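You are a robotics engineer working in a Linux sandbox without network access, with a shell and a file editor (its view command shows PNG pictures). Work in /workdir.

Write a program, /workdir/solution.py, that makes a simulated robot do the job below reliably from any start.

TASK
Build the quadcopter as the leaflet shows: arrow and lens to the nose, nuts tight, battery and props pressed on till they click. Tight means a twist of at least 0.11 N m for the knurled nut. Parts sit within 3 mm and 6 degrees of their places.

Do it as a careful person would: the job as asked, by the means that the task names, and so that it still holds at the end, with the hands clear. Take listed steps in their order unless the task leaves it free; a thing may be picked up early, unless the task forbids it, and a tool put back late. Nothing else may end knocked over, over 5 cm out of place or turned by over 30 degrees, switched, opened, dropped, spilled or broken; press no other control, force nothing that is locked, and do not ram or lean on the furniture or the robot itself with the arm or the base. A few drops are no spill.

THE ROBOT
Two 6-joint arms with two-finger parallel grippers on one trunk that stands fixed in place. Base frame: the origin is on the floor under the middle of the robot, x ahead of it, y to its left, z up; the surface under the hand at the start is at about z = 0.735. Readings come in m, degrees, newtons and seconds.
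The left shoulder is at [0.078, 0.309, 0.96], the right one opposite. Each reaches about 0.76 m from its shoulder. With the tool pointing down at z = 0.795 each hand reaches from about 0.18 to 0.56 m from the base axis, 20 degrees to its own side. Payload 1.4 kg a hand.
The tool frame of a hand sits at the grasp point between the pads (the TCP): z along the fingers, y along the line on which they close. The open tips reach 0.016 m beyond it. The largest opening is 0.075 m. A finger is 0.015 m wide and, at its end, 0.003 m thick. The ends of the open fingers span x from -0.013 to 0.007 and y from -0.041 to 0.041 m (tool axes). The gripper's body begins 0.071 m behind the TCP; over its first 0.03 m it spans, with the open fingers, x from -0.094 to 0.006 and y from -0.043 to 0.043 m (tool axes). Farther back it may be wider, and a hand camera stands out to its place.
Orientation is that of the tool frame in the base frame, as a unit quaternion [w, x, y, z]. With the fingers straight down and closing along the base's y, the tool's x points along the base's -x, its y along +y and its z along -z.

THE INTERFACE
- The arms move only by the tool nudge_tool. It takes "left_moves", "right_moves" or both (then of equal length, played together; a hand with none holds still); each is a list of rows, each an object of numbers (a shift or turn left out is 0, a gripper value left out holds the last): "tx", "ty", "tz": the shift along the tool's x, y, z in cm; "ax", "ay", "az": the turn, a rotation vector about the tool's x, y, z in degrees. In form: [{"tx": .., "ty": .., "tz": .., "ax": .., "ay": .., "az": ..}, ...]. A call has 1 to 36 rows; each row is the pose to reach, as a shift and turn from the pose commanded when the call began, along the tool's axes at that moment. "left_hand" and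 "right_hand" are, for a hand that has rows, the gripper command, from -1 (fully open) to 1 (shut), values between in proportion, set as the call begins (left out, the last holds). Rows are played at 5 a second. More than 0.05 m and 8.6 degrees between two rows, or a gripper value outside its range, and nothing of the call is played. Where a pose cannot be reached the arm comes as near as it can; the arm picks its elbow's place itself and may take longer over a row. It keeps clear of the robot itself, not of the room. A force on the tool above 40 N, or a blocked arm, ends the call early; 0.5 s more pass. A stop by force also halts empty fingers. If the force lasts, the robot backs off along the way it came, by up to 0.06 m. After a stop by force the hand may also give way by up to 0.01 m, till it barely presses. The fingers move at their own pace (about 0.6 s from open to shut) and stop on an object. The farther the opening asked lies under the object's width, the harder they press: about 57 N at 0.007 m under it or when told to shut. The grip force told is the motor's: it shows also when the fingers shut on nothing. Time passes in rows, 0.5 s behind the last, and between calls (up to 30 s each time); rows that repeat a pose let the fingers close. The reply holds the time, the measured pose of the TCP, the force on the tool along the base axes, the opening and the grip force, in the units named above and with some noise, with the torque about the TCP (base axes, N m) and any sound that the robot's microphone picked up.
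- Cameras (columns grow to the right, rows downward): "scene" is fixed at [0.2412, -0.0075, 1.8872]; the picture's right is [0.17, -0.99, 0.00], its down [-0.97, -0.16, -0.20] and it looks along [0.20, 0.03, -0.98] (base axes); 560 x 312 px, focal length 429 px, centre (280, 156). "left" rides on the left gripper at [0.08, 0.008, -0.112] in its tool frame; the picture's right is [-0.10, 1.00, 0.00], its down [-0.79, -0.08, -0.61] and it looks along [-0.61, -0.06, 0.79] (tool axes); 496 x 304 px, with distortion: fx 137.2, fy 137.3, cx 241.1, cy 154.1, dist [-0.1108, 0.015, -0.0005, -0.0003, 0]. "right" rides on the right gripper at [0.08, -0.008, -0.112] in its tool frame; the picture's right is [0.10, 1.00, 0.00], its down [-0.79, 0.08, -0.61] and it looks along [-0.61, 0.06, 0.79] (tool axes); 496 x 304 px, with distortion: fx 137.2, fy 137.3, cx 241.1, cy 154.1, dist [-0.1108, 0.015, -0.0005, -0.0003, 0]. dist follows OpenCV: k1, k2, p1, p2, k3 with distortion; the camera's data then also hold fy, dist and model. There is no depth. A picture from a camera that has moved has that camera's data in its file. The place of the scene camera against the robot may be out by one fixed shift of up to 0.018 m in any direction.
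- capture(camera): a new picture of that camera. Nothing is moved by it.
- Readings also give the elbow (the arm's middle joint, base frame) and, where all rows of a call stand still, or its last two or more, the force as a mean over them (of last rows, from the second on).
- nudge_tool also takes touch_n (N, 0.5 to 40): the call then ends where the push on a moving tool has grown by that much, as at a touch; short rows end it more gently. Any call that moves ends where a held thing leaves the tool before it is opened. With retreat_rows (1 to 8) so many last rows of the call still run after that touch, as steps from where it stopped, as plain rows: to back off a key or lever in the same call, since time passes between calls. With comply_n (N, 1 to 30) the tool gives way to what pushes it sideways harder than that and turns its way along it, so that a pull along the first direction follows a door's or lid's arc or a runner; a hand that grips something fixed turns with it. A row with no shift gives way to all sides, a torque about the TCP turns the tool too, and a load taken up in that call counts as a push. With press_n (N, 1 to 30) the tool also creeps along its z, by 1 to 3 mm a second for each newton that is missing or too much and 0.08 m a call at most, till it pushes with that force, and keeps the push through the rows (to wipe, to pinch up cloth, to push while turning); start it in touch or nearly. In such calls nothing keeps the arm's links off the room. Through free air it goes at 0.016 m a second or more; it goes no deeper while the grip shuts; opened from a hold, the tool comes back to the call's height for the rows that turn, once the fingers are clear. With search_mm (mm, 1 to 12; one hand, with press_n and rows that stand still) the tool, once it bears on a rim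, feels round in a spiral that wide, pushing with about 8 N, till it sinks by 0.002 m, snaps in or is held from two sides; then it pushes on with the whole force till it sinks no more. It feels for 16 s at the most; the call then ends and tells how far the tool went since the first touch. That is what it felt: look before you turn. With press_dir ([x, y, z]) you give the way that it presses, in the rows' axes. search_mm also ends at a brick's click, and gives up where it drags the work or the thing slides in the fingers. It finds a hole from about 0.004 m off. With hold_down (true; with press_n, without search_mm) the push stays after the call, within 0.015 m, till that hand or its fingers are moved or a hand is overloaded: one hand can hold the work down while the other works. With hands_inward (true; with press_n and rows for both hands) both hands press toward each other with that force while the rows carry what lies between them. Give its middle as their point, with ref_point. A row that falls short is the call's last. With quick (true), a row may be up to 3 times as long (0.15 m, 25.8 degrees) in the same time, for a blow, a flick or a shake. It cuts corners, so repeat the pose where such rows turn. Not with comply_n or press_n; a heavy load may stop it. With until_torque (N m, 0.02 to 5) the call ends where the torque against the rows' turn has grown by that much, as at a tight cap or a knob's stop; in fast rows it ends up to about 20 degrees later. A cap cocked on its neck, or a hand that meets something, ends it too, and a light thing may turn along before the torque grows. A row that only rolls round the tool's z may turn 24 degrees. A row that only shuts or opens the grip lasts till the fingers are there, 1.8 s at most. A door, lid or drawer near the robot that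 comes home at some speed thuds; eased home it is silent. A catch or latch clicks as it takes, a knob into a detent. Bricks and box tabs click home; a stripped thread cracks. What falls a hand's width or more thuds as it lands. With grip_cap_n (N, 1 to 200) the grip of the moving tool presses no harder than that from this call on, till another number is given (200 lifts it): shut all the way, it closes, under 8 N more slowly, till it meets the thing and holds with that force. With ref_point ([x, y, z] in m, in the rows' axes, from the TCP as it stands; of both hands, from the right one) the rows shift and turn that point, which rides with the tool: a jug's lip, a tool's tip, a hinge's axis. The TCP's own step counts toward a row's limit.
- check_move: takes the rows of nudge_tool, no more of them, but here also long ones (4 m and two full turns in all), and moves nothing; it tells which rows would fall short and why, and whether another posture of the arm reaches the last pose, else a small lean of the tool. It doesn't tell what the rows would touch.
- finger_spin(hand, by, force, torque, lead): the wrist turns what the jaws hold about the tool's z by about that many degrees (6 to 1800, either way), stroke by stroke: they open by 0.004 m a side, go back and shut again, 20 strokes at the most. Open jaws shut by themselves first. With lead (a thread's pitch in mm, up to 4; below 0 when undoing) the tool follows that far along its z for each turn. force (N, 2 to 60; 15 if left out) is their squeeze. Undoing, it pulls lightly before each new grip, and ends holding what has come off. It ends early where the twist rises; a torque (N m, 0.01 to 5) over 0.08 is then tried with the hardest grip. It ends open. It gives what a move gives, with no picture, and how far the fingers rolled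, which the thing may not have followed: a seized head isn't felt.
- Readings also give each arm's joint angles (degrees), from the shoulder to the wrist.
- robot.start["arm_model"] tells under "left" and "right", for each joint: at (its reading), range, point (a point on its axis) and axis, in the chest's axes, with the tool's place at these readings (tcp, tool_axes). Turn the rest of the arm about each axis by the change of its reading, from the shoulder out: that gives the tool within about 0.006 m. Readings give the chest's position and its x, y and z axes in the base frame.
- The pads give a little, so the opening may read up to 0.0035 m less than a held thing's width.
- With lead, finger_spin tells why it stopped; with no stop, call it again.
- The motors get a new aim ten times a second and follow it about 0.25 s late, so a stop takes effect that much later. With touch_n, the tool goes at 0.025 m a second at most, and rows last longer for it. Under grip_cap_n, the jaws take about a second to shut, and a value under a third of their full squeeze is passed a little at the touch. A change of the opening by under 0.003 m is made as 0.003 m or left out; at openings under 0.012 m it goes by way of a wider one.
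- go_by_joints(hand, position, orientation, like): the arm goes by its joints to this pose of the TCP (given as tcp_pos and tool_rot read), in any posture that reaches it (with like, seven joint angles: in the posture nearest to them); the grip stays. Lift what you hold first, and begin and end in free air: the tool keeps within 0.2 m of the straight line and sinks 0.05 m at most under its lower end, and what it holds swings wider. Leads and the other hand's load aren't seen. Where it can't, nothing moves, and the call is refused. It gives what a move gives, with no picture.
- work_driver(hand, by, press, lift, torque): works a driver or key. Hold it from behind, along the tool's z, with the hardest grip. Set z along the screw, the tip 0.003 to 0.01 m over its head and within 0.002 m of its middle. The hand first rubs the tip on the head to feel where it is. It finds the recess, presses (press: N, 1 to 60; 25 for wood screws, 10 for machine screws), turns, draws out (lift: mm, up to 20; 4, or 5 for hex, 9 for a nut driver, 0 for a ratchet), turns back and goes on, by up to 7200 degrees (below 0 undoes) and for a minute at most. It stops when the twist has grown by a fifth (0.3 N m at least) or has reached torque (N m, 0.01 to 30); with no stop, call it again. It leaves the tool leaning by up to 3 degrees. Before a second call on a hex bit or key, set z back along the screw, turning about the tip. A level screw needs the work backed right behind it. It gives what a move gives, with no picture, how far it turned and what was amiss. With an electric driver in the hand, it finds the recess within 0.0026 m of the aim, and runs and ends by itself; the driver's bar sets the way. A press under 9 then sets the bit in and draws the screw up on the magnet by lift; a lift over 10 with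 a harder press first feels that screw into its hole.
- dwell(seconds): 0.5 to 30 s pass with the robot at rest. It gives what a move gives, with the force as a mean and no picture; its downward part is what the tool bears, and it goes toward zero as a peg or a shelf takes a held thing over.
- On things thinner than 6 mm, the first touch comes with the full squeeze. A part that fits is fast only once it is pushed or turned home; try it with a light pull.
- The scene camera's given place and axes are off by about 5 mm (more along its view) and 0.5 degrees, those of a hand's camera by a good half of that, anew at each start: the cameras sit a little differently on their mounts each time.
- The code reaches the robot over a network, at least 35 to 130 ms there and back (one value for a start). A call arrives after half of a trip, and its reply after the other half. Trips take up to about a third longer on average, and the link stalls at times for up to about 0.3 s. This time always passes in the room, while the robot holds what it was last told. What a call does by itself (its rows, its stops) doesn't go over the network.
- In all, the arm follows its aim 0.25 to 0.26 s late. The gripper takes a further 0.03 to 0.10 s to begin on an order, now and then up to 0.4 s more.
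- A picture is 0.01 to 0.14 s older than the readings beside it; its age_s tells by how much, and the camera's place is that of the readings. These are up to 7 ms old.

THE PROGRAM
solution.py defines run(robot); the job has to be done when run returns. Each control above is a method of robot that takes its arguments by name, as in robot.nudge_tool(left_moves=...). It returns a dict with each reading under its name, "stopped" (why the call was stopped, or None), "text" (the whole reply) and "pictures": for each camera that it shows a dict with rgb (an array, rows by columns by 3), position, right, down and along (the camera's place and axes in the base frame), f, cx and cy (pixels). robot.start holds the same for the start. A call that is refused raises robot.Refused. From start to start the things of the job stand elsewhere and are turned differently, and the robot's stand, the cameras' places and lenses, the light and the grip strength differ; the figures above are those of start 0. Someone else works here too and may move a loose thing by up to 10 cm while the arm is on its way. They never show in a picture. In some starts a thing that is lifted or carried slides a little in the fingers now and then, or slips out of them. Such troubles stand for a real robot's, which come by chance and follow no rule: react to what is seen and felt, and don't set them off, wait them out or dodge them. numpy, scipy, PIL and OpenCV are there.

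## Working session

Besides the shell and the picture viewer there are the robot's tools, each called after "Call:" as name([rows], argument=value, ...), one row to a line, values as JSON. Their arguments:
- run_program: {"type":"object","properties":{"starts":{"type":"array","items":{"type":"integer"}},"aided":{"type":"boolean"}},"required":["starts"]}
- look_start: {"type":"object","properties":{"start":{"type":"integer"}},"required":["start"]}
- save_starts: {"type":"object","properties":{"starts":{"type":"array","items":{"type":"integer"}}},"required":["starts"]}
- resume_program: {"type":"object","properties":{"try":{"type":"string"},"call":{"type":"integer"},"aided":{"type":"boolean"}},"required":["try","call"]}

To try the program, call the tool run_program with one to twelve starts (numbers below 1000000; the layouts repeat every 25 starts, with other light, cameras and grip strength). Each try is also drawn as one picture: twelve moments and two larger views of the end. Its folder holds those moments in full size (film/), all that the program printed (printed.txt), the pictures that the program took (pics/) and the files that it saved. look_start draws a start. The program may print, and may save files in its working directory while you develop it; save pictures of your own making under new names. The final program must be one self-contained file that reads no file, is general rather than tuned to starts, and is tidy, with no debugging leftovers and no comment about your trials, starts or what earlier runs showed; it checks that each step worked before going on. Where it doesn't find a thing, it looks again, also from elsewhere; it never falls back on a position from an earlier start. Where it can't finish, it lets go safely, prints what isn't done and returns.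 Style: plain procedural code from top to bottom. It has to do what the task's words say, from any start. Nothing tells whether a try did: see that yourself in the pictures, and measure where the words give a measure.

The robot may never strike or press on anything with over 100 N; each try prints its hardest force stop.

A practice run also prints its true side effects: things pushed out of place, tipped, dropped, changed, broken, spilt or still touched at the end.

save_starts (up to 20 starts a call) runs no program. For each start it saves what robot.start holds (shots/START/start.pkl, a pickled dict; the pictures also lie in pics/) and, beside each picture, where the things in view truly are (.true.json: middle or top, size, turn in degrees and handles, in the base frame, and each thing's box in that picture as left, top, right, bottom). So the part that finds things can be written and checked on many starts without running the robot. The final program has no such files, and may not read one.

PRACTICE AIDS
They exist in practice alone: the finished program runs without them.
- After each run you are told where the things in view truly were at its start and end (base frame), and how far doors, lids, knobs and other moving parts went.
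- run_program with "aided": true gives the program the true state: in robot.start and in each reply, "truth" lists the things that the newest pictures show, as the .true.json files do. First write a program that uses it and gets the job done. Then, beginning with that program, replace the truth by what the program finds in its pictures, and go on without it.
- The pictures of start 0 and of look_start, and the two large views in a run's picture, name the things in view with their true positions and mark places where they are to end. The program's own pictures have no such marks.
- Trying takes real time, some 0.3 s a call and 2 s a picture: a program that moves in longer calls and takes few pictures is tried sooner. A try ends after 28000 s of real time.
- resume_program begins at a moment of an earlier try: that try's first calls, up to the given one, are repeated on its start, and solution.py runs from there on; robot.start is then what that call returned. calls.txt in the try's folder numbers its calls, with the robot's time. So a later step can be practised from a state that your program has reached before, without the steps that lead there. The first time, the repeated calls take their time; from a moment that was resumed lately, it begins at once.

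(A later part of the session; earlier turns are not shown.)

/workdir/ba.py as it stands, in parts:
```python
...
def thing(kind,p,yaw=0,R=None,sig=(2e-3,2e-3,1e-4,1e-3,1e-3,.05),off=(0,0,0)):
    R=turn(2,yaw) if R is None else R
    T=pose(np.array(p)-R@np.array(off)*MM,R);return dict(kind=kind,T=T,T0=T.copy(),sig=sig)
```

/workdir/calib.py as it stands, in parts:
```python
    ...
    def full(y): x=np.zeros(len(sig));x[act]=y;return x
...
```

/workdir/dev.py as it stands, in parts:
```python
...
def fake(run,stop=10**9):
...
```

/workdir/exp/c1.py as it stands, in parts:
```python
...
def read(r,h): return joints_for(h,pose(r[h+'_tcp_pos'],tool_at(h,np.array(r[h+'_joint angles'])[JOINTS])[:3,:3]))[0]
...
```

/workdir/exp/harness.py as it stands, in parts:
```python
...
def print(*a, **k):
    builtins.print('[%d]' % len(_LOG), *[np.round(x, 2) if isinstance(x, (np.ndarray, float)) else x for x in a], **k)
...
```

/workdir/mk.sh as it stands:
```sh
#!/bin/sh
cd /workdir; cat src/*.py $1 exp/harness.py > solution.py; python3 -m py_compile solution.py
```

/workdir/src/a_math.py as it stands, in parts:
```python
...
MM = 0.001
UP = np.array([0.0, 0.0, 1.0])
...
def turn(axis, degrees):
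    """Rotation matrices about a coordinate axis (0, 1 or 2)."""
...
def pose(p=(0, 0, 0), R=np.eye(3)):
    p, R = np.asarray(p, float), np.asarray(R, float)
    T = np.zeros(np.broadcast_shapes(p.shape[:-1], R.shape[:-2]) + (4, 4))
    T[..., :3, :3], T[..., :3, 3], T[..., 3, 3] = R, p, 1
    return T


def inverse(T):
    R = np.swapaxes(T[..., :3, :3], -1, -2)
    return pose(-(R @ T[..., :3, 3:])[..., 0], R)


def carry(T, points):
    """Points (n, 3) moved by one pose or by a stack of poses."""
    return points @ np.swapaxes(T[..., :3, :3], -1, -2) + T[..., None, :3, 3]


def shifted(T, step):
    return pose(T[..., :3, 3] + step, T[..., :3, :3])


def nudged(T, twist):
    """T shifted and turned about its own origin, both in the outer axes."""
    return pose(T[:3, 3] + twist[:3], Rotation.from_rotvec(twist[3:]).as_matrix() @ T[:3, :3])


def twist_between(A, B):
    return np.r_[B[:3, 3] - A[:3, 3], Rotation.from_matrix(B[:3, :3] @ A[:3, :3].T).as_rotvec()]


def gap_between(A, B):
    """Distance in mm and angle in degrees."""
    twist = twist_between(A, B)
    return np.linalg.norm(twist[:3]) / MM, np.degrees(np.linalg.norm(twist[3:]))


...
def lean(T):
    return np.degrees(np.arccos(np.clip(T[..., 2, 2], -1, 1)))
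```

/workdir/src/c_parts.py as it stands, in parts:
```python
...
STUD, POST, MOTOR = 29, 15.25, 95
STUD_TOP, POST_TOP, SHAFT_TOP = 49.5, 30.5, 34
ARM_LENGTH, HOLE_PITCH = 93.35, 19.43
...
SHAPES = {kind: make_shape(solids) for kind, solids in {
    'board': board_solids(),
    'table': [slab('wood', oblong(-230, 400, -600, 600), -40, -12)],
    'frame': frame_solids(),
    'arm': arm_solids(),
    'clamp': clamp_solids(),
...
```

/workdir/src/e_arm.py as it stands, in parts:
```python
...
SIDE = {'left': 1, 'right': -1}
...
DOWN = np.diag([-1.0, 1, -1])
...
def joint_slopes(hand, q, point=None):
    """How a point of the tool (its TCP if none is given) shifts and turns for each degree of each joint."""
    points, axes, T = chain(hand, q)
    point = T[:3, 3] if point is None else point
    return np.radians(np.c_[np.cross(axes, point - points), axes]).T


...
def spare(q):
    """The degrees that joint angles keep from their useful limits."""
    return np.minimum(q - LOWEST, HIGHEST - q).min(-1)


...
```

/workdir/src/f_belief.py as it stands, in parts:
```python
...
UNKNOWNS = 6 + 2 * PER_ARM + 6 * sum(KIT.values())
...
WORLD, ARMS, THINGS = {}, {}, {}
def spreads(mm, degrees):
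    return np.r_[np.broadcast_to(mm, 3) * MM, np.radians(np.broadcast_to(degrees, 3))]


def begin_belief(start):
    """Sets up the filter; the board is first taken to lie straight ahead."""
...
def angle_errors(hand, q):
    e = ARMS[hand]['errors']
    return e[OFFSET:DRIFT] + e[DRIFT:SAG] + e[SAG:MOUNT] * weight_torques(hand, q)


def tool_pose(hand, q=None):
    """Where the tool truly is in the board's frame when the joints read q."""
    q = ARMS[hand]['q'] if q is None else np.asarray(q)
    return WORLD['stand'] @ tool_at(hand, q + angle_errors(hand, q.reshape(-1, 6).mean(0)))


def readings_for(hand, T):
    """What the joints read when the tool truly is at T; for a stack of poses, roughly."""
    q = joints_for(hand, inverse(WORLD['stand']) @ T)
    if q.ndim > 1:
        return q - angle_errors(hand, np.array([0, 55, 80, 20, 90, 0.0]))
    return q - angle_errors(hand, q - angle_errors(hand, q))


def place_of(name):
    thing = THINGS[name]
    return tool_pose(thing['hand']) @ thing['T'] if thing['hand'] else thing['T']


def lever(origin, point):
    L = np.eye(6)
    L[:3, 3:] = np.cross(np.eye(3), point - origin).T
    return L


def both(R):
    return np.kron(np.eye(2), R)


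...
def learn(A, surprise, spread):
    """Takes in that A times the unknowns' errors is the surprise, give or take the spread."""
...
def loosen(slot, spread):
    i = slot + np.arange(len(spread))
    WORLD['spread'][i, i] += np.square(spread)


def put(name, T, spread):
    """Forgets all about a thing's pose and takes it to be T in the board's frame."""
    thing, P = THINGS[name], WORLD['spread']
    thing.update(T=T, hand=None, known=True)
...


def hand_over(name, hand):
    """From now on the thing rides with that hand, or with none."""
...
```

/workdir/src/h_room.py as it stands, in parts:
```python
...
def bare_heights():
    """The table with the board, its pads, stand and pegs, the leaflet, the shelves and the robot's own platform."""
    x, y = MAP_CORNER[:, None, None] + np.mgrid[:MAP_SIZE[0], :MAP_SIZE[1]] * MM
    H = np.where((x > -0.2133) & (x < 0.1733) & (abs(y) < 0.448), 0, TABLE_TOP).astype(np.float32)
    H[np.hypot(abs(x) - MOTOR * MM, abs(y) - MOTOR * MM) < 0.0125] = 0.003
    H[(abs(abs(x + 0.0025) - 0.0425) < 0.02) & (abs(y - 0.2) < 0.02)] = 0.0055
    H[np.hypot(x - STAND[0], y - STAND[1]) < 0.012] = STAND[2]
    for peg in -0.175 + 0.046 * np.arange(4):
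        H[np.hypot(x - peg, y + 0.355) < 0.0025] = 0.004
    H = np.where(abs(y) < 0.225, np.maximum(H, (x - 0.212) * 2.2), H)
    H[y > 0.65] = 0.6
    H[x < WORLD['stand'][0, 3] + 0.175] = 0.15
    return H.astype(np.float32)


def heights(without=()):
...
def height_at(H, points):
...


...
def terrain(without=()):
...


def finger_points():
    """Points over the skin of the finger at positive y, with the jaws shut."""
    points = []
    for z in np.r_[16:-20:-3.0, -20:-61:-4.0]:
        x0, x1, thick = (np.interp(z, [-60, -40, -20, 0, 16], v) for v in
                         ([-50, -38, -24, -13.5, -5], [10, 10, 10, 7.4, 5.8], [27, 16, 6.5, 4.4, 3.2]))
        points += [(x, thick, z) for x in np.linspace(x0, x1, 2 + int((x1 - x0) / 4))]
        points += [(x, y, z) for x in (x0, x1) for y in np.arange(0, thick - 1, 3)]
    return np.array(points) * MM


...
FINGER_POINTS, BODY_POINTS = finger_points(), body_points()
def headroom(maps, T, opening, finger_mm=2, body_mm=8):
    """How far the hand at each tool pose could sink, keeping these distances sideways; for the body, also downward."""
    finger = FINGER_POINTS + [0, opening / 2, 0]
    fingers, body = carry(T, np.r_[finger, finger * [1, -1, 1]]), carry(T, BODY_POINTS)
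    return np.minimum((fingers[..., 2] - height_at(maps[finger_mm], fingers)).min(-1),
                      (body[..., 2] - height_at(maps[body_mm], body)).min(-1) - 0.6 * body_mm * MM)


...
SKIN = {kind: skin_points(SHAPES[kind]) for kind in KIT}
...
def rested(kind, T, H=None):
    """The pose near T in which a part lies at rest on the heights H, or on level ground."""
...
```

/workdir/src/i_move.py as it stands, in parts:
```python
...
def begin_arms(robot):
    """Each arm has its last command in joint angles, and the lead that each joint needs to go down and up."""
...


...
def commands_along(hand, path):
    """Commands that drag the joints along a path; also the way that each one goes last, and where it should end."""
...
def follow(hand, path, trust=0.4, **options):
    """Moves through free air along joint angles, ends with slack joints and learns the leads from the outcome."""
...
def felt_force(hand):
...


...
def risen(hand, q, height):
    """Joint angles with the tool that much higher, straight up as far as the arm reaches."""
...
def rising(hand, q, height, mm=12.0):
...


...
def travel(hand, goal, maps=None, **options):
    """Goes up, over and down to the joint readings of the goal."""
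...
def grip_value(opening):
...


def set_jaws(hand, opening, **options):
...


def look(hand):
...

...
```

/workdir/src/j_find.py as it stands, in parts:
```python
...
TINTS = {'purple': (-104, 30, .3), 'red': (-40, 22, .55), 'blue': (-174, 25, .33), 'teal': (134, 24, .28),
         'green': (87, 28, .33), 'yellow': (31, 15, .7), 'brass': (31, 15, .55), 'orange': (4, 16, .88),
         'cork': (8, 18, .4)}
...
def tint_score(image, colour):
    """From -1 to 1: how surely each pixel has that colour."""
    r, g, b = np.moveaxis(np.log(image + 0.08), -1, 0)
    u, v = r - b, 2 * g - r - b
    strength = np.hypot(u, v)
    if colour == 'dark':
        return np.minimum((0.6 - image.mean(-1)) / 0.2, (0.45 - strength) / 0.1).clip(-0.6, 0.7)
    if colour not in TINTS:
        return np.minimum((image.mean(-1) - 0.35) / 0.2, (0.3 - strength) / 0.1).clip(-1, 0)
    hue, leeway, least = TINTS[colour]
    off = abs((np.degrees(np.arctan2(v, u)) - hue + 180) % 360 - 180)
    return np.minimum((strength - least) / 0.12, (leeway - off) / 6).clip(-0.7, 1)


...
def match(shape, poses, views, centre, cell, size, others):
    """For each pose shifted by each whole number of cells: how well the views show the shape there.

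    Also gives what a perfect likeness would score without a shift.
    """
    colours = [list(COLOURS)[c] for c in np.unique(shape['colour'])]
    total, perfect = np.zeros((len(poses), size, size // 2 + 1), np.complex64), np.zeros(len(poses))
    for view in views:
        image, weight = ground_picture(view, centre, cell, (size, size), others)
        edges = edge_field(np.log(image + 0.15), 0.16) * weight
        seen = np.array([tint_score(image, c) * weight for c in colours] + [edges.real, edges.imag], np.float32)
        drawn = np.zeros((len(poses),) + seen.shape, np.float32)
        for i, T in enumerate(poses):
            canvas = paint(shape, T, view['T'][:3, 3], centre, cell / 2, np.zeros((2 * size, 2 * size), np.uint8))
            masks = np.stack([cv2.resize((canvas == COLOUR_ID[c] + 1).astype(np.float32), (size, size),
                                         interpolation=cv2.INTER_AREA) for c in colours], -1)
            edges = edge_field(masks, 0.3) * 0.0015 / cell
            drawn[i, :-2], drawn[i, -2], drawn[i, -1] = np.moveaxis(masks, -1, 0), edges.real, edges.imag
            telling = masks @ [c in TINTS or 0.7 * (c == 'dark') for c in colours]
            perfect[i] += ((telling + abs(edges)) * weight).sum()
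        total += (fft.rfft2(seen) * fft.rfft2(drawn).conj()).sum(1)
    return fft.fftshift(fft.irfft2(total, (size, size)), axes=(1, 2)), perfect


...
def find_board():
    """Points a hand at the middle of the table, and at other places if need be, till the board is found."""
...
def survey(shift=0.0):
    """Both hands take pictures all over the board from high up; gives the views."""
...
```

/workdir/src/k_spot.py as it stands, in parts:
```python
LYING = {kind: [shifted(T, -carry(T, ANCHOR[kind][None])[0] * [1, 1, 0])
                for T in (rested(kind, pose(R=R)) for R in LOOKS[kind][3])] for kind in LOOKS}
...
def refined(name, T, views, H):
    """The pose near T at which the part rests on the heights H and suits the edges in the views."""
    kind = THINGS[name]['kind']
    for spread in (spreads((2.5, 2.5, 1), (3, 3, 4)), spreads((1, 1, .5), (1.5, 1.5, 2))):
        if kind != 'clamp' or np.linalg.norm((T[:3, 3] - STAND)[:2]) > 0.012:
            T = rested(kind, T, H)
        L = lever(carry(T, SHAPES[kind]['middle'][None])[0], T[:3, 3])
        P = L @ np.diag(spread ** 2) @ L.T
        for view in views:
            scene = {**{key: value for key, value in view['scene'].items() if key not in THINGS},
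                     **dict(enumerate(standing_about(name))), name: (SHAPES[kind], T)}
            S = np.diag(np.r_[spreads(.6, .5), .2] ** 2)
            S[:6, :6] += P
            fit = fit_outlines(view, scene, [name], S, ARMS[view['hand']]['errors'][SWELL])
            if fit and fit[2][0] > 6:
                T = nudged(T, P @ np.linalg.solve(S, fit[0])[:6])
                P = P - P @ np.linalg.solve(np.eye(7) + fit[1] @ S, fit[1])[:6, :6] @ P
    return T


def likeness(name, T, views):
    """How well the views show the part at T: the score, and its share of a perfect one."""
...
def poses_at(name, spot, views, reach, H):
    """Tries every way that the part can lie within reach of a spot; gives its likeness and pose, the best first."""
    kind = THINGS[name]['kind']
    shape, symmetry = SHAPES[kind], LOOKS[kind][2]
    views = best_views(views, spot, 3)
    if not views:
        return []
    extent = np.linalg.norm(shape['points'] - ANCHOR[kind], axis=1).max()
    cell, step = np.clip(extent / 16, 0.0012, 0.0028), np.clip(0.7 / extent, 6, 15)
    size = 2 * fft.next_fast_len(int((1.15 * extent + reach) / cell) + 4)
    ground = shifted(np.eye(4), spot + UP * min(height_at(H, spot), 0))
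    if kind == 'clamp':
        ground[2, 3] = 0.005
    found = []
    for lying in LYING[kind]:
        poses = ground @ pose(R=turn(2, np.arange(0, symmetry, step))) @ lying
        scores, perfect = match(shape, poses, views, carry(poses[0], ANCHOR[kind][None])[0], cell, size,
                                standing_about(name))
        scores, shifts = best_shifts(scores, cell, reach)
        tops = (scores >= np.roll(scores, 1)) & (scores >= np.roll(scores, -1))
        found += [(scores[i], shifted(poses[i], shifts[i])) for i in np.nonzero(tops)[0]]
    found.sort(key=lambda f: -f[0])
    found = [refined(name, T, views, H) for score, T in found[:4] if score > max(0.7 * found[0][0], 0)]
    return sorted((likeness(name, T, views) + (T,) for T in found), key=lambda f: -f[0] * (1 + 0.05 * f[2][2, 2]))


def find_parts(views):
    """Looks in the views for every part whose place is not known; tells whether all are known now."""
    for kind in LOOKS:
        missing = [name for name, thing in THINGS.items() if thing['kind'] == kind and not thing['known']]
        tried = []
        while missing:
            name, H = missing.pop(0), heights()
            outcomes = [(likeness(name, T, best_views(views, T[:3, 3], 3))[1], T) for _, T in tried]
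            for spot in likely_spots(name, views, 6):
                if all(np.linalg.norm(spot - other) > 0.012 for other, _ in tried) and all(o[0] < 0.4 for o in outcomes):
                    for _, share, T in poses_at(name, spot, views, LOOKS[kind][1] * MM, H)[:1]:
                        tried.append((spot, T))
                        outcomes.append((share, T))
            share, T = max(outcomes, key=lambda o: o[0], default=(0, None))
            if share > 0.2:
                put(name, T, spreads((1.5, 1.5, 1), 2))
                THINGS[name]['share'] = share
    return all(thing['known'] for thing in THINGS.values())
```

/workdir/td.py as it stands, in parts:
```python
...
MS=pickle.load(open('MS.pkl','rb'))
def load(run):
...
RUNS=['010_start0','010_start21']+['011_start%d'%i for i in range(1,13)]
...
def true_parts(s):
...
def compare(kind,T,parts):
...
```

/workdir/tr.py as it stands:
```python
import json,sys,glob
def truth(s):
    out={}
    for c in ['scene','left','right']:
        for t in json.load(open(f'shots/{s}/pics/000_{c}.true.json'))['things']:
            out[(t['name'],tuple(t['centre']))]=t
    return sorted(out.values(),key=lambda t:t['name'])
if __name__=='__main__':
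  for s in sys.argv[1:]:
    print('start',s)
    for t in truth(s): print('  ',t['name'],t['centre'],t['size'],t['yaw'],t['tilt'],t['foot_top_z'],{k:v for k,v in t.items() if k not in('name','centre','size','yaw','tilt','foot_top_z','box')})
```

View /workdir/v/a.png

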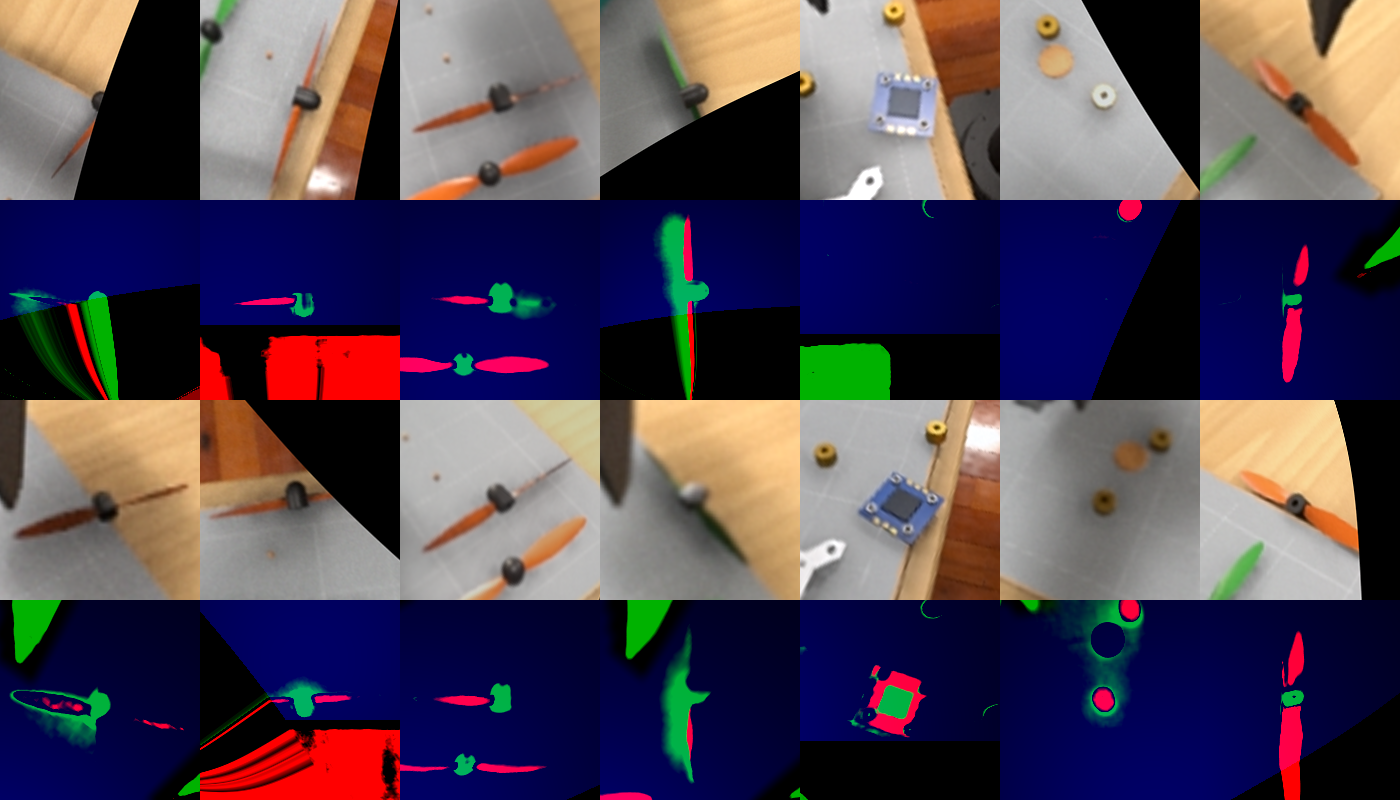

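```bash
cd /workdir && python3 - <<'E'
s=open('src/j_find.py').read()
s=s.replace("'orange': (4, 16, .88)","'orange': (0, 17, .8)")
s=s.replace("(leeway - off) / 6).clip(-0.7, 1)","(leeway - off) / 6).clip(-0.35, 1)")
s=s.replace("(0.45 - strength) / 0.1).clip(-0.6, 0.7)","(0.45 - strength) / 0.1).clip(-0.4, 0.7)")
s=s.replace("(0.3 - strength) / 0.1).clip(-1, 0)","(0.3 - strength) / 0.1).clip(-0.5, 0)")
s=s.replace("perfect[i] += ((telling + abs(edges)) * weight).sum()","perfect[i] += ((telling + abs(edges)) * np.maximum(weight, 0.3 * weight.max())).sum()")
open('src/j_find.py','w').write(s)
s=open('src/k_spot.py').read()
s=s.replace('''    """The pose near T at which the part rests on the heights H and suits the edges in the views."""''','''    """The pose near T at which the part rests on the heights H and suits the views, and how well its edges do."""''')
s=s.replace("""        P = L @ np.diag(spread ** 2) @ L.T
""","""        P, merit = L @ np.diag(spread ** 2) @ L.T, 0
""")
s=s.replace("""[:6, :6] @ P
    return T
""","""[:6, :6] @ P
                merit += fit[2][0] * (fit[3][0] - 0.4) - fit[4] / 2
    return T, merit
""")
s=s.replace("""    return sorted((likeness(name, T, views) + (T,) for T in found), key=lambda f: -f[0] * (1 + 0.05 * f[2][2, 2]))""","""    return sorted((likeness(name, T, views) + (T, m) for T, m in found), key=lambda f: -f[0] * (1 + 0.05 * f[2][2, 2]))""")
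s=s.replace("for _, share, T in poses_at","for _, share, T, _ in poses_at")
s=s.replace("""        found += [(scores[i], shifted(poses[i], shifts[i])) for i in np.nonzero(tops)[0]]
    found.sort(key=lambda f: -f[0])
    found = [refined(name, T, views, H) for score, T in found[:4] if score > max(0.7 * found[0][0], 0)]
""","""        tops = [i for i in np.argsort(-scores) if tops[i]][:4 if kind in ('autopilot', 'camera') else 2]
        found += [(scores[i], shifted(poses[i], shifts[i])) for i in tops]
    least = max(0.75 * max(score for score, _ in found), 0)
    found = [refined(name, T, views, H) for score, T in found if score > least]
""")
open('src/k_spot.py','w').write(s)
E
cat > t2.py <<'E'
exec(open("td.py").read())
for run in RUNS[int(sys.argv[1])::2]:
    s=int(run.split('start')[1])
    views=load(run);parts=true_parts(s);t0=time.time()
    ok=find_parts(views);print(run,ok,'%.0f s'%(time.time()-t0),' '.join('%.2f'%t.get('share',0) for t in list(THINGS.values())[1:]))
    for p in parts:
        ns=[n for n,t in THINGS.items() if t['kind']==p[0] and t['known'] and np.linalg.norm(carry(t['T'],SHAPES[p[0]]['middle'][None])[0]-p[1])<.03]
        if not ns: print('   unmatched',p);continue
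        if p[0] in('nut','autopilot','camera','driver') or 'prop' in p[0]:
            n=ns[0];f=poses_at(n,p[1]*[1,1,0],views,.012,heights([n]))
            def good(T):
                v=[float(x) for x in re.findall(r'-?[\d.]+',compare(p[0],T,[p]))] or [9]*6
                return max(map(abs,v[:3]))<2 and abs(v[3])<8 and abs(v[4]-v[5])<12
            g=[x for x in f if good(x[2])];b=[x for x in f if not good(x[2])]
            if not g: print('   no good',n,compare(p[0],f[0][2],[p]))
            elif b:
                a=(max(x[0] for x in g),max(x[0] for x in b),max(x[3] for x in g),max(x[3] for x in b))
                if a[0]<1.02*a[1] or a[2]<1.1*a[3]: print('   ',n,'score %.0f/%.0f edges %.0f/%.0f'%a)
E
(python3 t2.py 0 > o0.txt &  python3 t2.py 1 > o1.txt; wait); grep -v ^board o0.txt o1.txt -h
```

```text
010_start0 True 13 s 0.75 0.70 0.52 0.30 0.50 0.48 0.72 0.53 0.71 0.51 0.52 0.45 0.45 0.83 0.51 0.56 0.41 0.34
    nut 3 score 190/193 edges 35/27
   no good orange prop 2 d=[ 0.6 -1.2 -1. ] yaw 10 tilt 89/90
    nut 1 score 200/198 edges 39/29
011_start1 True 13 s 0.75 0.71 0.66 0.47 0.50 0.33 0.70 0.59 0.76 0.52 0.52 0.56 0.54 0.75 0.52 0.49 0.37 0.31
    nut 2 score 215/211 edges 40/27
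011_start3 True 13 s 0.59 0.58 0.59 0.60 0.53 0.55 0.76 0.54 0.57 0.56 0.49 0.63 0.49 0.79 0.47 0.47 0.53 0.51
   no good nut 3 d=[ 0.2 -0.8  1.8] yaw 0 tilt 113/0
    nut 2 score 214/210 edges 32/28
   unmatched ('deck', array([ 0.02, -0.18,  0.02]), 258.0, 0)
011_start5 True 16 s 0.54 0.69 0.68 0.63 0.54 0.45 0.63 0.54 0.77 0.46 0.45 0.37 0.32 0.81 0.66 0.33 0.56 0.35
    nut 3 score 122/121 edges 26/19
    nut 2 score 170/167 edges 37/28
011_start7 True 15 s 0.50 0.60 0.66 0.70 0.56 0.47 0.62 0.45 0.71 0.49 0.45 0.42 0.44 0.79 0.67 0.41 0.37 0.21
    nut 3 score 175/175 edges 30/20
   no good orange prop 2 d=[-1.7 -0.8 -0.4] yaw -2 tilt 119/90
011_start9 True 14 s 0.67 0.73 0.66 0.70 0.55 0.64 0.69 0.57 0.79 0.58 0.59 0.55 0.48 0.85 0.58 0.47 0.63 0.44
    nut 4 score 128/109 edges 11/11
011_start11 True 15 s 0.78 0.75 0.68 0.59 0.53 0.50 0.66 0.59 0.71 0.59 0.42 0.52 0.36 0.82 0.40 0.43 0.42 0.33
    nut 4 score 124/122 edges 27/22
    nut 2 score 186/176 edges 20/18
010_start21 True 13 s 0.71 0.60 0.56 0.68 0.48 0.47 0.56 0.42 0.56 0.60 0.43 0.50 0.39 0.78 0.65 0.30 0.43 0.46
    autopilot score 398/413 edges 79/42
    nut 4 score 124/129 edges 21/23
011_start2 True 14 s 0.71 0.78 0.68 0.62 0.55 0.58 0.51 0.54 0.70 0.47 0.48 0.33 0.25 0.82 0.68 0.63 0.48 0.36
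    nut 1 score 221/221 edges 42/30
    camera score 296/299 edges 27/14
011_start4 True 15 s 0.73 0.71 0.58 0.62 0.49 0.48 0.69 0.40 0.70 0.55 0.59 0.46 0.45 0.83 0.69 0.50 0.51 0.30
    camera score 435/453 edges 45/36
    nut 3 score 209/210 edges 31/25
011_start6 True 15 s 0.61 0.75 0.63 0.40 0.57 0.20 0.67 0.52 0.74 0.59 0.51 0.56 0.52 0.67 0.47 0.39 0.57 0.33
011_start8 True 15 s 0.67 0.72 0.52 0.69 0.54 0.50 0.66 0.54 0.70 0.49 0.58 0.50 0.30 0.69 0.62 0.31 0.41 0.37
   no good green prop 2 d=[-0.4  9.7  0.3] yaw 2 tilt 91/90
    camera score 624/614 edges 31/27
011_start10 False 18 s 0.66 0.71 0.58 0.36 0.59 0.47 0.76 0.46 0.77 0.59 0.51 0.54 0.56 0.83 0.45 0.36 0.32 0.00
    nut 2 score 214/213 edges 27/24
   unmatched ('orange prop', array([-0.22, -0.42,  0.01]), -106.0, 90)
011_start12 True 15 s 0.75 0.72 0.51 0.71 0.49 0.47 0.70 0.52 0.73 0.48 0.57 0.42 0.43 0.76 0.68 0.45 0.37 0.36
    autopilot score 652/648 edges 124/81
    nut 3 score 165/162 edges 28/18
    nut 1 score 209/206 edges 38/24
    camera score 636/631 edges 51/31
```

```bash
cd /workdir && python3 - <<'E'
s=open('src/k_spot.py').read()
s=s.replace("""    return sorted((likeness(name, T, views) + (T, m) for T, m in found), key=lambda f: -f[0] * (1 + 0.05 * f[2][2, 2]))""","""    found = [(likeness(name, T, views), T, merit) for T, merit in found]
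    found.sort(key=lambda f: -(0.12 * f[0][0] + f[2]) * (1 + 0.1 * f[1][2, 2]))
    return [(share, T) for (_, share), T, _ in found]""")
s=s.replace("for _, share, T, _ in poses_at","for share, T in poses_at")
open('src/k_spot.py','w').write(s)
s=open('src/h_room.py').read()
s=s.replace("""    for peg in -0.175 + 0.046 * np.arange(4):
        H[np.hypot(x - peg, y + 0.355) < 0.0025] = 0.004
""","""    for px, py in [(-175 + 46 * i, -355) for i in range(4)] + [(a, b) for a in (-100, -160) for b in (-172, -232)]:
        H[np.hypot(x - px * MM, y - py * MM) < 0.0025] = 0.004
""")
open('src/h_room.py','w').write(s)
E
cat > src/l_plan.py <<'E'


# ---------------------------------------------------------------- planning how to take a part and where to put it

def spun(p, degrees):
    return pose(R=turn(2, degrees)) @ pose(np.array(p) * MM)


def placed(p, degrees=0):
    return pose(np.array(p) * MM, turn(2, degrees))


# Ways to hold each kind: the middle between the pads (they close along its y), the width there, how far from that
# middle the fingertips may go sideways, down and up (mm), and a cost.
PROP_HOLDS = ([(placed((0, 0, 8.5), a), 14.4, (6.6, -7, 10), abs(a) / 200) for a in range(-45, 46, 15)]
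              + [(placed((0, 0, 12), a), 14.4, (6.6, low, 7), .4) for a in range(60, 121, 15) for low in (-3.6, -1.5)])
HOLDS = {
    'arm': [(placed((x, 0, 2.5)), 16, (30, -2, 2.5), abs(x - 25) / 150) for x in (12, 25, 40, 55)]
    + [(placed((ARM_LENGTH, 0, 16), a), 28, (13, -8.5, 14), 1.5) for a in range(0, 180, 15)],
    'clamp': [(spun((x, 0, 1.5), a), width, (30, low, 2), cost + (low > -2) * .2) for low in (-1, -3.5)
              for x, width, cost, turns in [(36, 13.4, .3, range(45, 360, 90))] + [(x, 46, 0, (0, 90)) for x in (-8, 0, 8)]
              for a in turns],
    'driver': [(spun((x, 0, 3.6), a), 44, (30, -3, 4), abs(x) / 100) for x in range(-12, 13, 6) for a in (0, 90)],
    'camera': [(placed((0, 0, 15.5)), 20, (12, -7, 7), 0), (placed((-5.5, 0, 15.5), 90), 31, (9, -7, 7), .5)],
    'autopilot': [(spun((x, 0, 3.6), a), 41, (30, -3, 4), abs(x) / 100) for x in range(-12, 13, 6) for a in (0, 90)],
    'deck': [(placed((x, 0, 27.5)), 44, (30, -9, 9), abs(x) / 100) for x in (-6, 0, 6)],
    'nut': [(placed((0, 0, 7.5), a), 16.5, (7.6, -6, 3.5), 0) for a in range(0, 180, 15)],
    'battery': [(placed((x, 0, 20)), 32, (30, -8, 7), abs(x) / 100) for x in (-10, 0, 10)],
    'green prop': PROP_HOLDS, 'orange prop': PROP_HOLDS}
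# Where each kind belongs, by what steps it may be turned there, and how high above that it is still free (mm).
SEATS = {
    'arm': ([spun((STUD * 2 ** .5, 0, 3), a) for a in (45, -45, 135, -135)], 360, STUD_TOP - 3),
    'clamp': ([placed((0, 0, 8))], 90, STUD_TOP - 8),
    'driver': ([placed((0, 0, 11))], 90, POST_TOP - 11),
    'camera': ([placed((-59, 0, 3))], 360, 6.3),
    'autopilot': ([placed((0, 0, 19))], 360, POST_TOP - 19),
    'deck': ([placed((0, 0, 11))], 360, STUD_TOP - 11),
    'nut': ([spun((STUD, STUD, 40), a) for a in (0, -90, 90, 180)], 15, STUD_TOP - 40),
    'battery': ([placed((0, 0, 40))], 180, 9),
    'green prop': ([spun((MOTOR * 2 ** .5, 0, 26.3), a) for a in (45, -135)], 15, SHAFT_TOP - 26.3),
    'orange prop': ([spun((MOTOR * 2 ** .5, 0, 26.3), a) for a in (-45, 135)], 15, SHAFT_TOP - 26.3)}
PAD = np.array([0.6, 0, 9]) * MM
TIP_CORNERS = np.array([[-4.5, 0, 16], [5.8, 0, 16]]) * MM
GRASPS = {}


def grasps_for(kind):
    """Tool poses in the part's frame at which the fingers meet it only with their pads; their widths and costs."""
    if kind not in GRASPS:
        found = []
        R = np.concatenate([turn(1, np.arange(-180, 180, 5)) @ turn(2, roll) @ DOWN for roll in (0, 180)])
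        for middle, width, limits, cost in HOLDS[kind]:
            (sideways, low, high), ahead, p = np.array(limits) * MM, R[:, :, 2], -R @ PAD
            tips, way = carry(pose(p, R), TIP_CORNERS), np.sign(ahead[:, :1].round(2))
            p[:, 0] -= way[:, 0] * ((tips[..., 0] * way).max(1) - sideways).clip(0)
            p[:, 2] += np.where(ahead[:, 2] < 0.2, (low - tips[..., 2].min(1)).clip(0), (high - tips[..., 2].max(1)).clip(None, 0))
            G = middle @ pose(p, R)
            x, y, z = np.moveaxis(carry(inverse(G), SKIN[kind]) / MM, -1, 0)
            back, front, thick = (np.interp(z, FINGER_LEVELS, v) for v in FINGER_SIZES)
            beside = abs(y) - width / 2
            met = (x > back - 1) & (x < front + 1) & (z < 17) & ((beside > 0.9) & (beside < 6 + thick) | (z < -58))
            found += [(T, width * MM, cost) for T in G[~met.any(1)]]
        GRASPS[kind] = [np.array(column) for column in zip(*found)]
    return GRASPS[kind]


def free_seats(kind):
    """The poses in which one more part of a kind may end, their seats' numbers and their costs."""
    seats, step, _ = SEATS[kind]
    taken = [thing['seat'] for thing in THINGS.values() if thing['kind'] == kind and thing['placed']]
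    options = [(i, a) for i in range(len(seats)) if i not in taken for a in range(0, 360, step)]
    return (np.array([seats[i] @ placed((0, 0, 0), a) for i, a in options]), [i for i, _ in options],
            np.array([0.3 * abs(np.sin(np.radians(a))) * (kind != 'nut') for _, a in options]))


def free_spots(name, maps):
    """Level places on the board to set a part down; the poses in which it is let go, and which place each leads to."""
    kind, rng = THINGS[name]['kind'], np.random.default_rng(0)
    edge = cv2.dilate((heights([name]) < 0).astype(np.uint8), np.ones((9, 9)))
    ground = np.mgrid[-0.19:0.15:0.02, -0.4:0.41:0.02, 0:1].reshape(3, -1).T
    ground = ground[height_at(maps[16], ground) == 0]
    upright = lean(place_of(name)) < 40
    rests, releases, leads_to = [], [], []
    for lying in LYING[kind][:1 if upright else 3]:
        poses = pose(ground[rng.integers(len(ground), size=4000)], turn(2, rng.uniform(0, 360, 4000))) @ lying
        points = carry(poses, SKIN[kind][::7])
        poses = poses[((height_at(maps[8], points) <= 0) & (height_at(edge, points) == 0)).all(1)]
        from_robot = abs(carry(inverse(WORLD['stand']), poses[:, :3, 3]) - [0.3, 0, 0])
        poses = poses[np.argsort(from_robot[:, 0] + 0.7 * from_robot[:, 1] + rng.uniform(0, 0.25, len(poses)))]
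        poses = poses[:400 if upright else 130]
        for tip in (0,) if upright else (0, -14, 14, -26, 26):
            tipped = poses @ pose(R=turn(0, tip))
            lowest = carry(tipped[:1], SKIN[kind])[..., 2].min(initial=1)
            releases += [(T, abs(tip) / 40) for T in shifted(tipped, -lowest * UP)]
            leads_to += range(len(rests), len(rests) + len(poses))
        rests += list(poses)
    return releases, leads_to, rests


def reach_costs(hand, tools, rise):
    """For tool poses: what it costs to work there and that much higher; endless where the arm cannot."""
    costs, slant = np.full(tools.shape[:-2], np.inf), 180 - lean(tools)
    camera_height = tools[..., 2, :] @ np.r_[0.082, 0, -0.114, 1]
    some = (slant < 62) & (camera_height > 0.022)
    room = spare(readings_for(hand, tools[some]))
    room[room > 3] = np.minimum(room[room > 3], spare(readings_for(hand, shifted(tools[some][room > 3], rise * UP))))
    costs[some] = np.where(room > 3, (slant[some] / 60) ** 2 * 0.6 + 3 / np.maximum(room, 3), np.inf)
    return costs


def room_costs(maps, tools, widths, putting):
    """What it costs that the open hand comes close to other things."""
    costs = np.full(len(tools), np.inf)
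    for mm, gap, short, cost in ((1, 5, 3, 1.2), (2, 6, 3, .5), (2, 8, .6, .2), (4, 10, .6, 0)):
        short = short if putting else min(short, 1.2)
        costs[headroom(maps, tools, widths + (min(gap, 5) if putting else gap) * MM, mm) > -short * MM] = cost
    return costs


def plan(name):
    """The first move of the cheapest way to get a part from where it is to a seat, setting it down between if need be."""
    kind, holder = THINGS[name]['kind'], THINGS[name]['hand']
    maps, (seats, numbers, seat_costs) = terrain([name]), free_seats(kind)
    G, widths, own_costs = grasps_for(kind)
    if holder:
        G, widths = np.r_[G, [inverse(THINGS[name]['T'])]], np.r_[widths, THINGS[name]['width']]
        own_costs = np.r_[own_costs, 0]
    places, extras, leads_to = np.r_[[place_of(name)], seats], np.r_[np.inf, seat_costs], list(range(len(seats) + 1))
    costs = np.array([np.r_[reach_costs(hand, places[:1, None] @ G, 0.02),
                            reach_costs(hand, seats[:, None] @ G, (SEATS[kind][2] + 8) * MM)] for hand in SIDE])
    for p, T in enumerate(places):
        some = np.nonzero(np.isfinite(costs[:, p]).any(0))[0]
        costs[:, p, some] += room_costs(maps, T @ G[some], widths[some], p > 0) + own_costs[some] * (1 if p else 0.3)
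    if holder:
        costs[:, 0] = np.inf
        costs[list(SIDE).index(holder), 0, -1] = 0
    ends, checked, best = costs, len(places), None
    for steps in (1, 2, 3):
        if steps == 2:
            releases, rest_numbers, rests = free_spots(name, maps)
            if not rests:
                break
            leads_to += [len(places) + len(releases) + i for i in rest_numbers + list(range(len(rests)))]
            places = np.r_[places, [T for T, _ in releases], rests]
            extras = np.r_[extras, [cost for _, cost in releases], np.full(len(rests), np.inf)]
        useful = np.nonzero(np.isfinite(ends).any((0, 1)) | (steps == 3) & (np.arange(len(G)) % 2 == 0))[0]
        if not len(useful):
            continue
        more = [reach_costs(hand, places[checked:, None] @ G[useful], 0.02) + 0.3 * own_costs[useful] for hand in SIDE]
        costs, seen = np.concatenate([ends[..., useful], more], 1).astype(np.float32), set()
        for _ in range(150):
            moves, worth = cheapest_moves(costs, extras, np.array(leads_to), checked, steps)
            visits = {(p, g) for _, g, *pair in moves for p in pair if p >= checked} - seen
            if not visits:
                break
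            for p, _ in visits:
                some = np.nonzero(np.isfinite(costs[:, p]).any(0))[0]
                costs[:, p, some] += room_costs(maps, places[p] @ G[useful[some]], widths[useful[some]], False)
                seen |= {(p, g) for g in some}
        if moves and not visits and (best is None or worth < best['cost']):
            h, g, _, p = moves[0]
            best = {'cost': worth, 'hand': list(SIDE)[h], 'grasp': G[useful[g]], 'width': widths[useful[g]],
                    'to': places[p], 'seat': numbers[p - 1] if p < checked else None, 'steps': len(moves)}
        if best and best['cost'] < steps + 1.9:
            break
    return best


def cheapest_moves(costs, extras, leads_to, seat_count, steps):
    """At most so many moves (hand, grasp, from, to) that lead from place 0 to a seat, and their whole cost."""
    still = np.where((np.arange(len(extras)) < seat_count), 0, np.inf)
    tables = []
    for _ in range(steps):
        putting = costs + (extras + still[leads_to]).astype(np.float32)[:, None]
        whole = 1 + costs + putting.min(1, keepdims=True)
        tables.append((whole, putting))
        still = np.r_[still[:seat_count], whole.min((0, 2))[seat_count:]]
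    moves, p, worth = [], 0, whole[:, 0].min()
    for whole, putting in tables[::-1]:
        if np.isfinite(worth) and not 0 < p < seat_count:
            h, g = np.unravel_index(whole[:, p].argmin(), whole[:, p].shape)
            moves.append((h, g, p, putting[h, :, g].argmin()))
            p = leads_to[moves[-1][3]]
    return moves, worth
E
python3 - <<'E'
s=open('/workdir/src/h_room.py').read()
s=s.replace('''def finger_points():''','''FINGER_LEVELS = [-60, -40, -20, 0, 16]
FINGER_SIZES = [-50, -38, -24, -13.5, -5], [10, 10, 10, 7.4, 5.8], [27, 16, 6.5, 4.4, 3.2]


def finger_points():''')
s=s.replace('''(np.interp(z, [-60, -40, -20, 0, 16], v) for v in
                         ([-50, -38, -24, -13.5, -5], [10, 10, 10, 7.4, 5.8], [27, 16, 6.5, 4.4, 3.2]))''','''(np.interp(z, FINGER_LEVELS, v) for v in FINGER_SIZES)''')
s=s.replace('''    finger = FINGER_POINTS + [0, opening / 2, 0]
    fingers, body = carry(T, np.r_[finger, finger * [1, -1, 1]]), carry(T, BODY_POINTS)
''','''    finger = FINGER_POINTS + np.multiply.outer(opening, [[0, 0.5, 0]])
    fingers, body = carry(T, np.concatenate([finger, finger * [1, -1, 1]], -2)), carry(T, BODY_POINTS)
''')
open('/workdir/src/h_room.py','w').write(s)
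E
cat > t.py <<'E'
exec(open("td.py").read())
for run in RUNS[int(sys.argv[1])::2]:
    s=int(run.split('start')[1])
    views=load(run);find_parts(views)
    pickle.dump((WORLD['stand'],{n:(t['T'],t['known']) for n,t in THINGS.items()},{h:a['errors'] for h,a in ARMS.items()}),open('found%d.pkl'%s,'wb'))
E
(python3 t.py 0 > o0.txt &  python3 t.py 1 > o1.txt; wait)
cat > tp.py <<'E'
exec(open("td.py").read())
for s in map(int,sys.argv[1:]):
    begin_belief(fake('011_start1').start);WORLD.pop('bare',0)
    WORLD['stand'],th,err=pickle.load(open('found%d.pkl'%s,'rb'))
    for h in ARMS: ARMS[h]['errors']=err[h]
    for n,(T,k) in th.items(): THINGS[n].update(T=T,known=k)
    THINGS['frame']['placed']=True;t0=time.time();out=[]
    for n,t in THINGS.items():
        if n=='frame' or not t['known']: continue
        txt=n.replace(' prop','').replace(' ','')+':'
        for i in range(5):
            p=plan(n)
            if not p: txt+='NONE';break
            sl=lambda T:180-lean(T@p['grasp'])
            txt+=('%.1f'%p['cost'] if i==0 else '')+'%s%.0f>%.0f'%(p['hand'][0].upper(),sl(t['T']),sl(p['to']))+('m' if t['kind']=='arm' and p['width']>.02 else '')
            t['T']=p['to'] if p['seat'] is not None else rested(t['kind'],p['to'])
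            if p['seat'] is not None: t.update(placed=True,seat=p['seat']);break
        out.append(txt)
    print(s,MS[s],'%.0f s'%(time.time()-t0),' '.join(out),flush=True)
E
python3 tp.py 0 & python3 tp.py 21; wait
```

```text
21 [ 0.62 -0.07] 9 s arm1:1.8L40>40 arm2:NONE arm3:2.4R51>50 arm4:3.7L20>20mR25>25 clamp:2.2R30>30 driver:2.1R40>40 camera:2.1L49>50 autopilot:3.7L44>50R40>40 deck:1.8R40>40 nut1:2.9R30>30 nut2:1.6R35>35 nut3:1.7R40>40 nut4:3.6R6>6R35>55 battery:NONE green1:1.3R10>10 green2:4.9R19>20L30>60 orange1:1.7R30>30 orange2:2.4R50>50
0 [ 0.53 -0.02] 19 s arm1:1.3L10>10 arm2:1.9L40>40 arm3:2.4L0>0R10>10 arm4:4.8L20>50mR35>35 clamp:1.8L30>30 driver:1.3R20>20 camera:2.0L20>20 autopilot:2.7L25>25R20>20 deck:1.4R25>25 nut1:1.2R15>15 nut2:1.3L20>20 nut3:1.4R25>25 nut4:1.5R30>30 battery:1.4R25>25 green1:2.5R40>50 green2:3.9R20>20L40>50 orange1:2.5R29>60 orange2:3.9R8>1R40>50
```

```bash
cd /workdir
cat > src/m_skill.py <<'E'


# ---------------------------------------------------------------- taking and setting down

def straight_to(hand, T, mm=6.0):
    """Readings along the straight way from where the tool is to T."""
    now = tool_pose(hand)
    far, turned = gap_between(now, T)
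    shares = np.linspace(0, 1, 2 + int(max(far / mm, turned / 3)))[1:]
    return [readings_for(hand, nudged(now, twist_between(now, T) * share)) for share in shares]


def above(hand, T, height):
    return risen(hand, readings_for(hand, T), height)


def descend(hand, T, start, end, **options):
    """Goes over to the upright line through T and down it, between two heights above T."""
    return follow(hand, [above(hand, T, h) for h in np.linspace(start, end, 2 + int(abs(start - end) / 0.006))], **options)


def take(name, move):
    hand, grasp, width = move['hand'], move['grasp'], move['width']
    thing, maps = THINGS[name], terrain([name])
    aim = lambda: place_of(name) @ grasp
    gap = next((mm for mm in (12, 9) if headroom(maps, aim(), width + mm * MM, 2) > -0.001), 6)
    travel(hand, above(hand, aim(), 0.06), **{hand + '_hand': grip_value(width + gap * MM)})
    print('hover', look(hand)['fits'].get(name))
    descend(hand, aim(), 0.055, 0.022)
    print('hover', look(hand)['fits'].get(name), twist_between(tool_pose(hand), aim()) * TW)
    low = headroom(maps, aim(), width, 1) < 0.0016
    descend(hand, aim(), 0.02, -0.002 * low)
    print('down', twist_between(tool_pose(hand), aim()) * TW, felt_force(hand))
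    set_jaws(hand, 0)
    print('shut', ARMS[hand]['opening'] / MM, WORLD['reading'][hand + '_grip_force'], twist_between(tool_pose(hand), aim()) * TW, felt_force(hand))
    hand_over(name, hand)
    thing['width'] = width
    loosen(thing['slot'], spreads((.4, 3, .4), 1.5))
    middle = carry(thing['T'] @ grasp, PAD[None])[0]
    A = np.zeros((1, UNKNOWNS))
    A[0, thing['slot']:thing['slot'] + 6] = lever(thing['T'][:3, 3], middle)[1]
    learn(A, -middle[1:2], [0.0002])
    follow(hand, rising(hand, ARMS[hand]['q'], 0.04))
    before = thing['T']
    print('lifted', look(hand)['fits'].get(name), twist_between(before, thing['T']) * TW, ARMS[hand]['opening'] / MM, felt_force(hand))
    return ARMS[hand]['opening'] > width - 0.004


def let_go(name, rise=0.05):
    thing = THINGS[name]
    hand = thing['hand']
    set_jaws(hand, thing['width'] + 0.005)
    hand_over(name, None)
    loosen(thing['slot'], spreads(1, 2))
    follow(hand, rising(hand, ARMS[hand]['q'], rise, 8))


def set_down(name, T):
    hand = THINGS[name]['hand']
    aim = T @ inverse(THINGS[name]['T'])
    travel(hand, above(hand, aim, 0.03))
    descend(hand, aim, 0.03, -0.0015)
    let_go(name)
    put(name, rested(THINGS[name]['kind'], THINGS[name]['T'], heights([name])), spreads(2, 3))
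    print('set down', look(hand)['fits'].get(name))


def shift_joints(hand, step, back=1.5):
    """Turns some joints by small angles and leaves the others at rest; the shortest turns get a run-up."""
    arm = ARMS[hand]
    q, moving = arm['q'], step != 0
    raising = np.sign(joint_slopes(hand, q)[2])
    run_up = np.where(moving & (abs(step) < 0.7), step + back * raising, 0)
    path = ([q + run_up] * 2 if run_up.any() else []) + list(np.linspace(q + run_up, q + step, 4)[1:])
    commands, _, end = commands_along(hand, path)
    return follow(hand, path, trust=0.25)


def joint_steps(name, goal, joints):
    """The turns of some joints that bring a held part's origin, and its heading if there are four, to the goal's."""
    hand, T = THINGS[name]['hand'], place_of(name)
    stand, q = WORLD['stand'], ARMS[hand]['q']
    J = both(stand[:3, :3]) @ joint_slopes(hand, q + angle_errors(hand, q), carry(inverse(stand), T[None, :3, 3])[0])
    rows, step = [0, 1, 2, 5][:len(joints)], np.zeros(6)
    step[joints] = np.linalg.solve(J[np.ix_(rows, joints)], twist_between(T, goal)[rows])
    return step, np.linalg.norm(J[:2], axis=0) / MM
E
cat > exp/i1.py <<'E'
TW=np.array([1e3]*3+[57.3]*3)
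def insert(name, goal):
    thing=THINGS[name];hand=thing['hand'];entry=SEATS[thing['kind']][2]*MM
    aim=lambda: goal@inverse(thing['T'])
    err=lambda: twist_between(goal,place_of(name))*TW-[0,0,entry*1e3,0,0,0]
    travel(hand,above(hand,aim(),entry+.03))
    loosen(thing['slot'],spreads(1,1.5))
    f=look(hand)['fits'];print('over',f.get(name),f['board'],err())
    descend(hand,aim(),entry+.028,entry+.006)
    f=look(hand)['fits'];print('near',f.get(name),f['board'],err())
    top=shifted(goal,entry*UP)
    for attempt in range(8):
        for i in range(8):
            step,reach=joint_steps(name,top,[1,3,4,5])
            miss=step*np.r_[0,0,0,reach[3:5],.8]
            if abs(miss).max()<.25: break
            shift_joints(hand,step*(abs(miss)>=.2))
        print('tuned',i,miss[3:],err())
        dip=np.zeros(6);dip[1]=step[1]+.65
        follow(hand,list(np.linspace(ARMS[hand]['q'],ARMS[hand]['q']+dip,5)[1:]),trust=0)
        e=err();print('dipped',e,felt_force(hand))
        if e[2]<-2.5: break
        f=look(hand)['fits'];print('  seen',f.get(name),f['board'],err())
        dip[1]=-.8
        follow(hand,list(np.linspace(ARMS[hand]['q'],ARMS[hand]['q']+dip,3)[1:]),trust=0)
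    else: return False
    for h in np.r_[np.arange(entry-.014,0,-.008),-.002]:
        descend(hand,aim(),max(place_of(name)[2,3]-goal[2,3]-.002,h),h,trust=0)
        print('   down',h*1e3,err()+[0,0,entry*1e3,0,0,0],felt_force(hand))
    return True
def run(robot):
    begin_belief(robot.start);begin_arms(robot);find_board();find_parts(survey())
    for name in ('arm 1','arm 2'):
        for i in range(3):
            move=plan(name);print(name,move['hand'],move['seat'],move['width'],180-lean(move['to']@move['grasp']))
            if not take(name,move): return
            if move['seat'] is None: set_down(name,move['to'])
            else:
                if not insert(name,move['to']): return
                let_go(name,.06);THINGS[name].update(placed=True,seat=move['seat']);look(move['hand']);print('end',twist_between(move['to'],place_of(name))*TW);break
E
./mk.sh exp/i1.py
```

```text
(no output)
```

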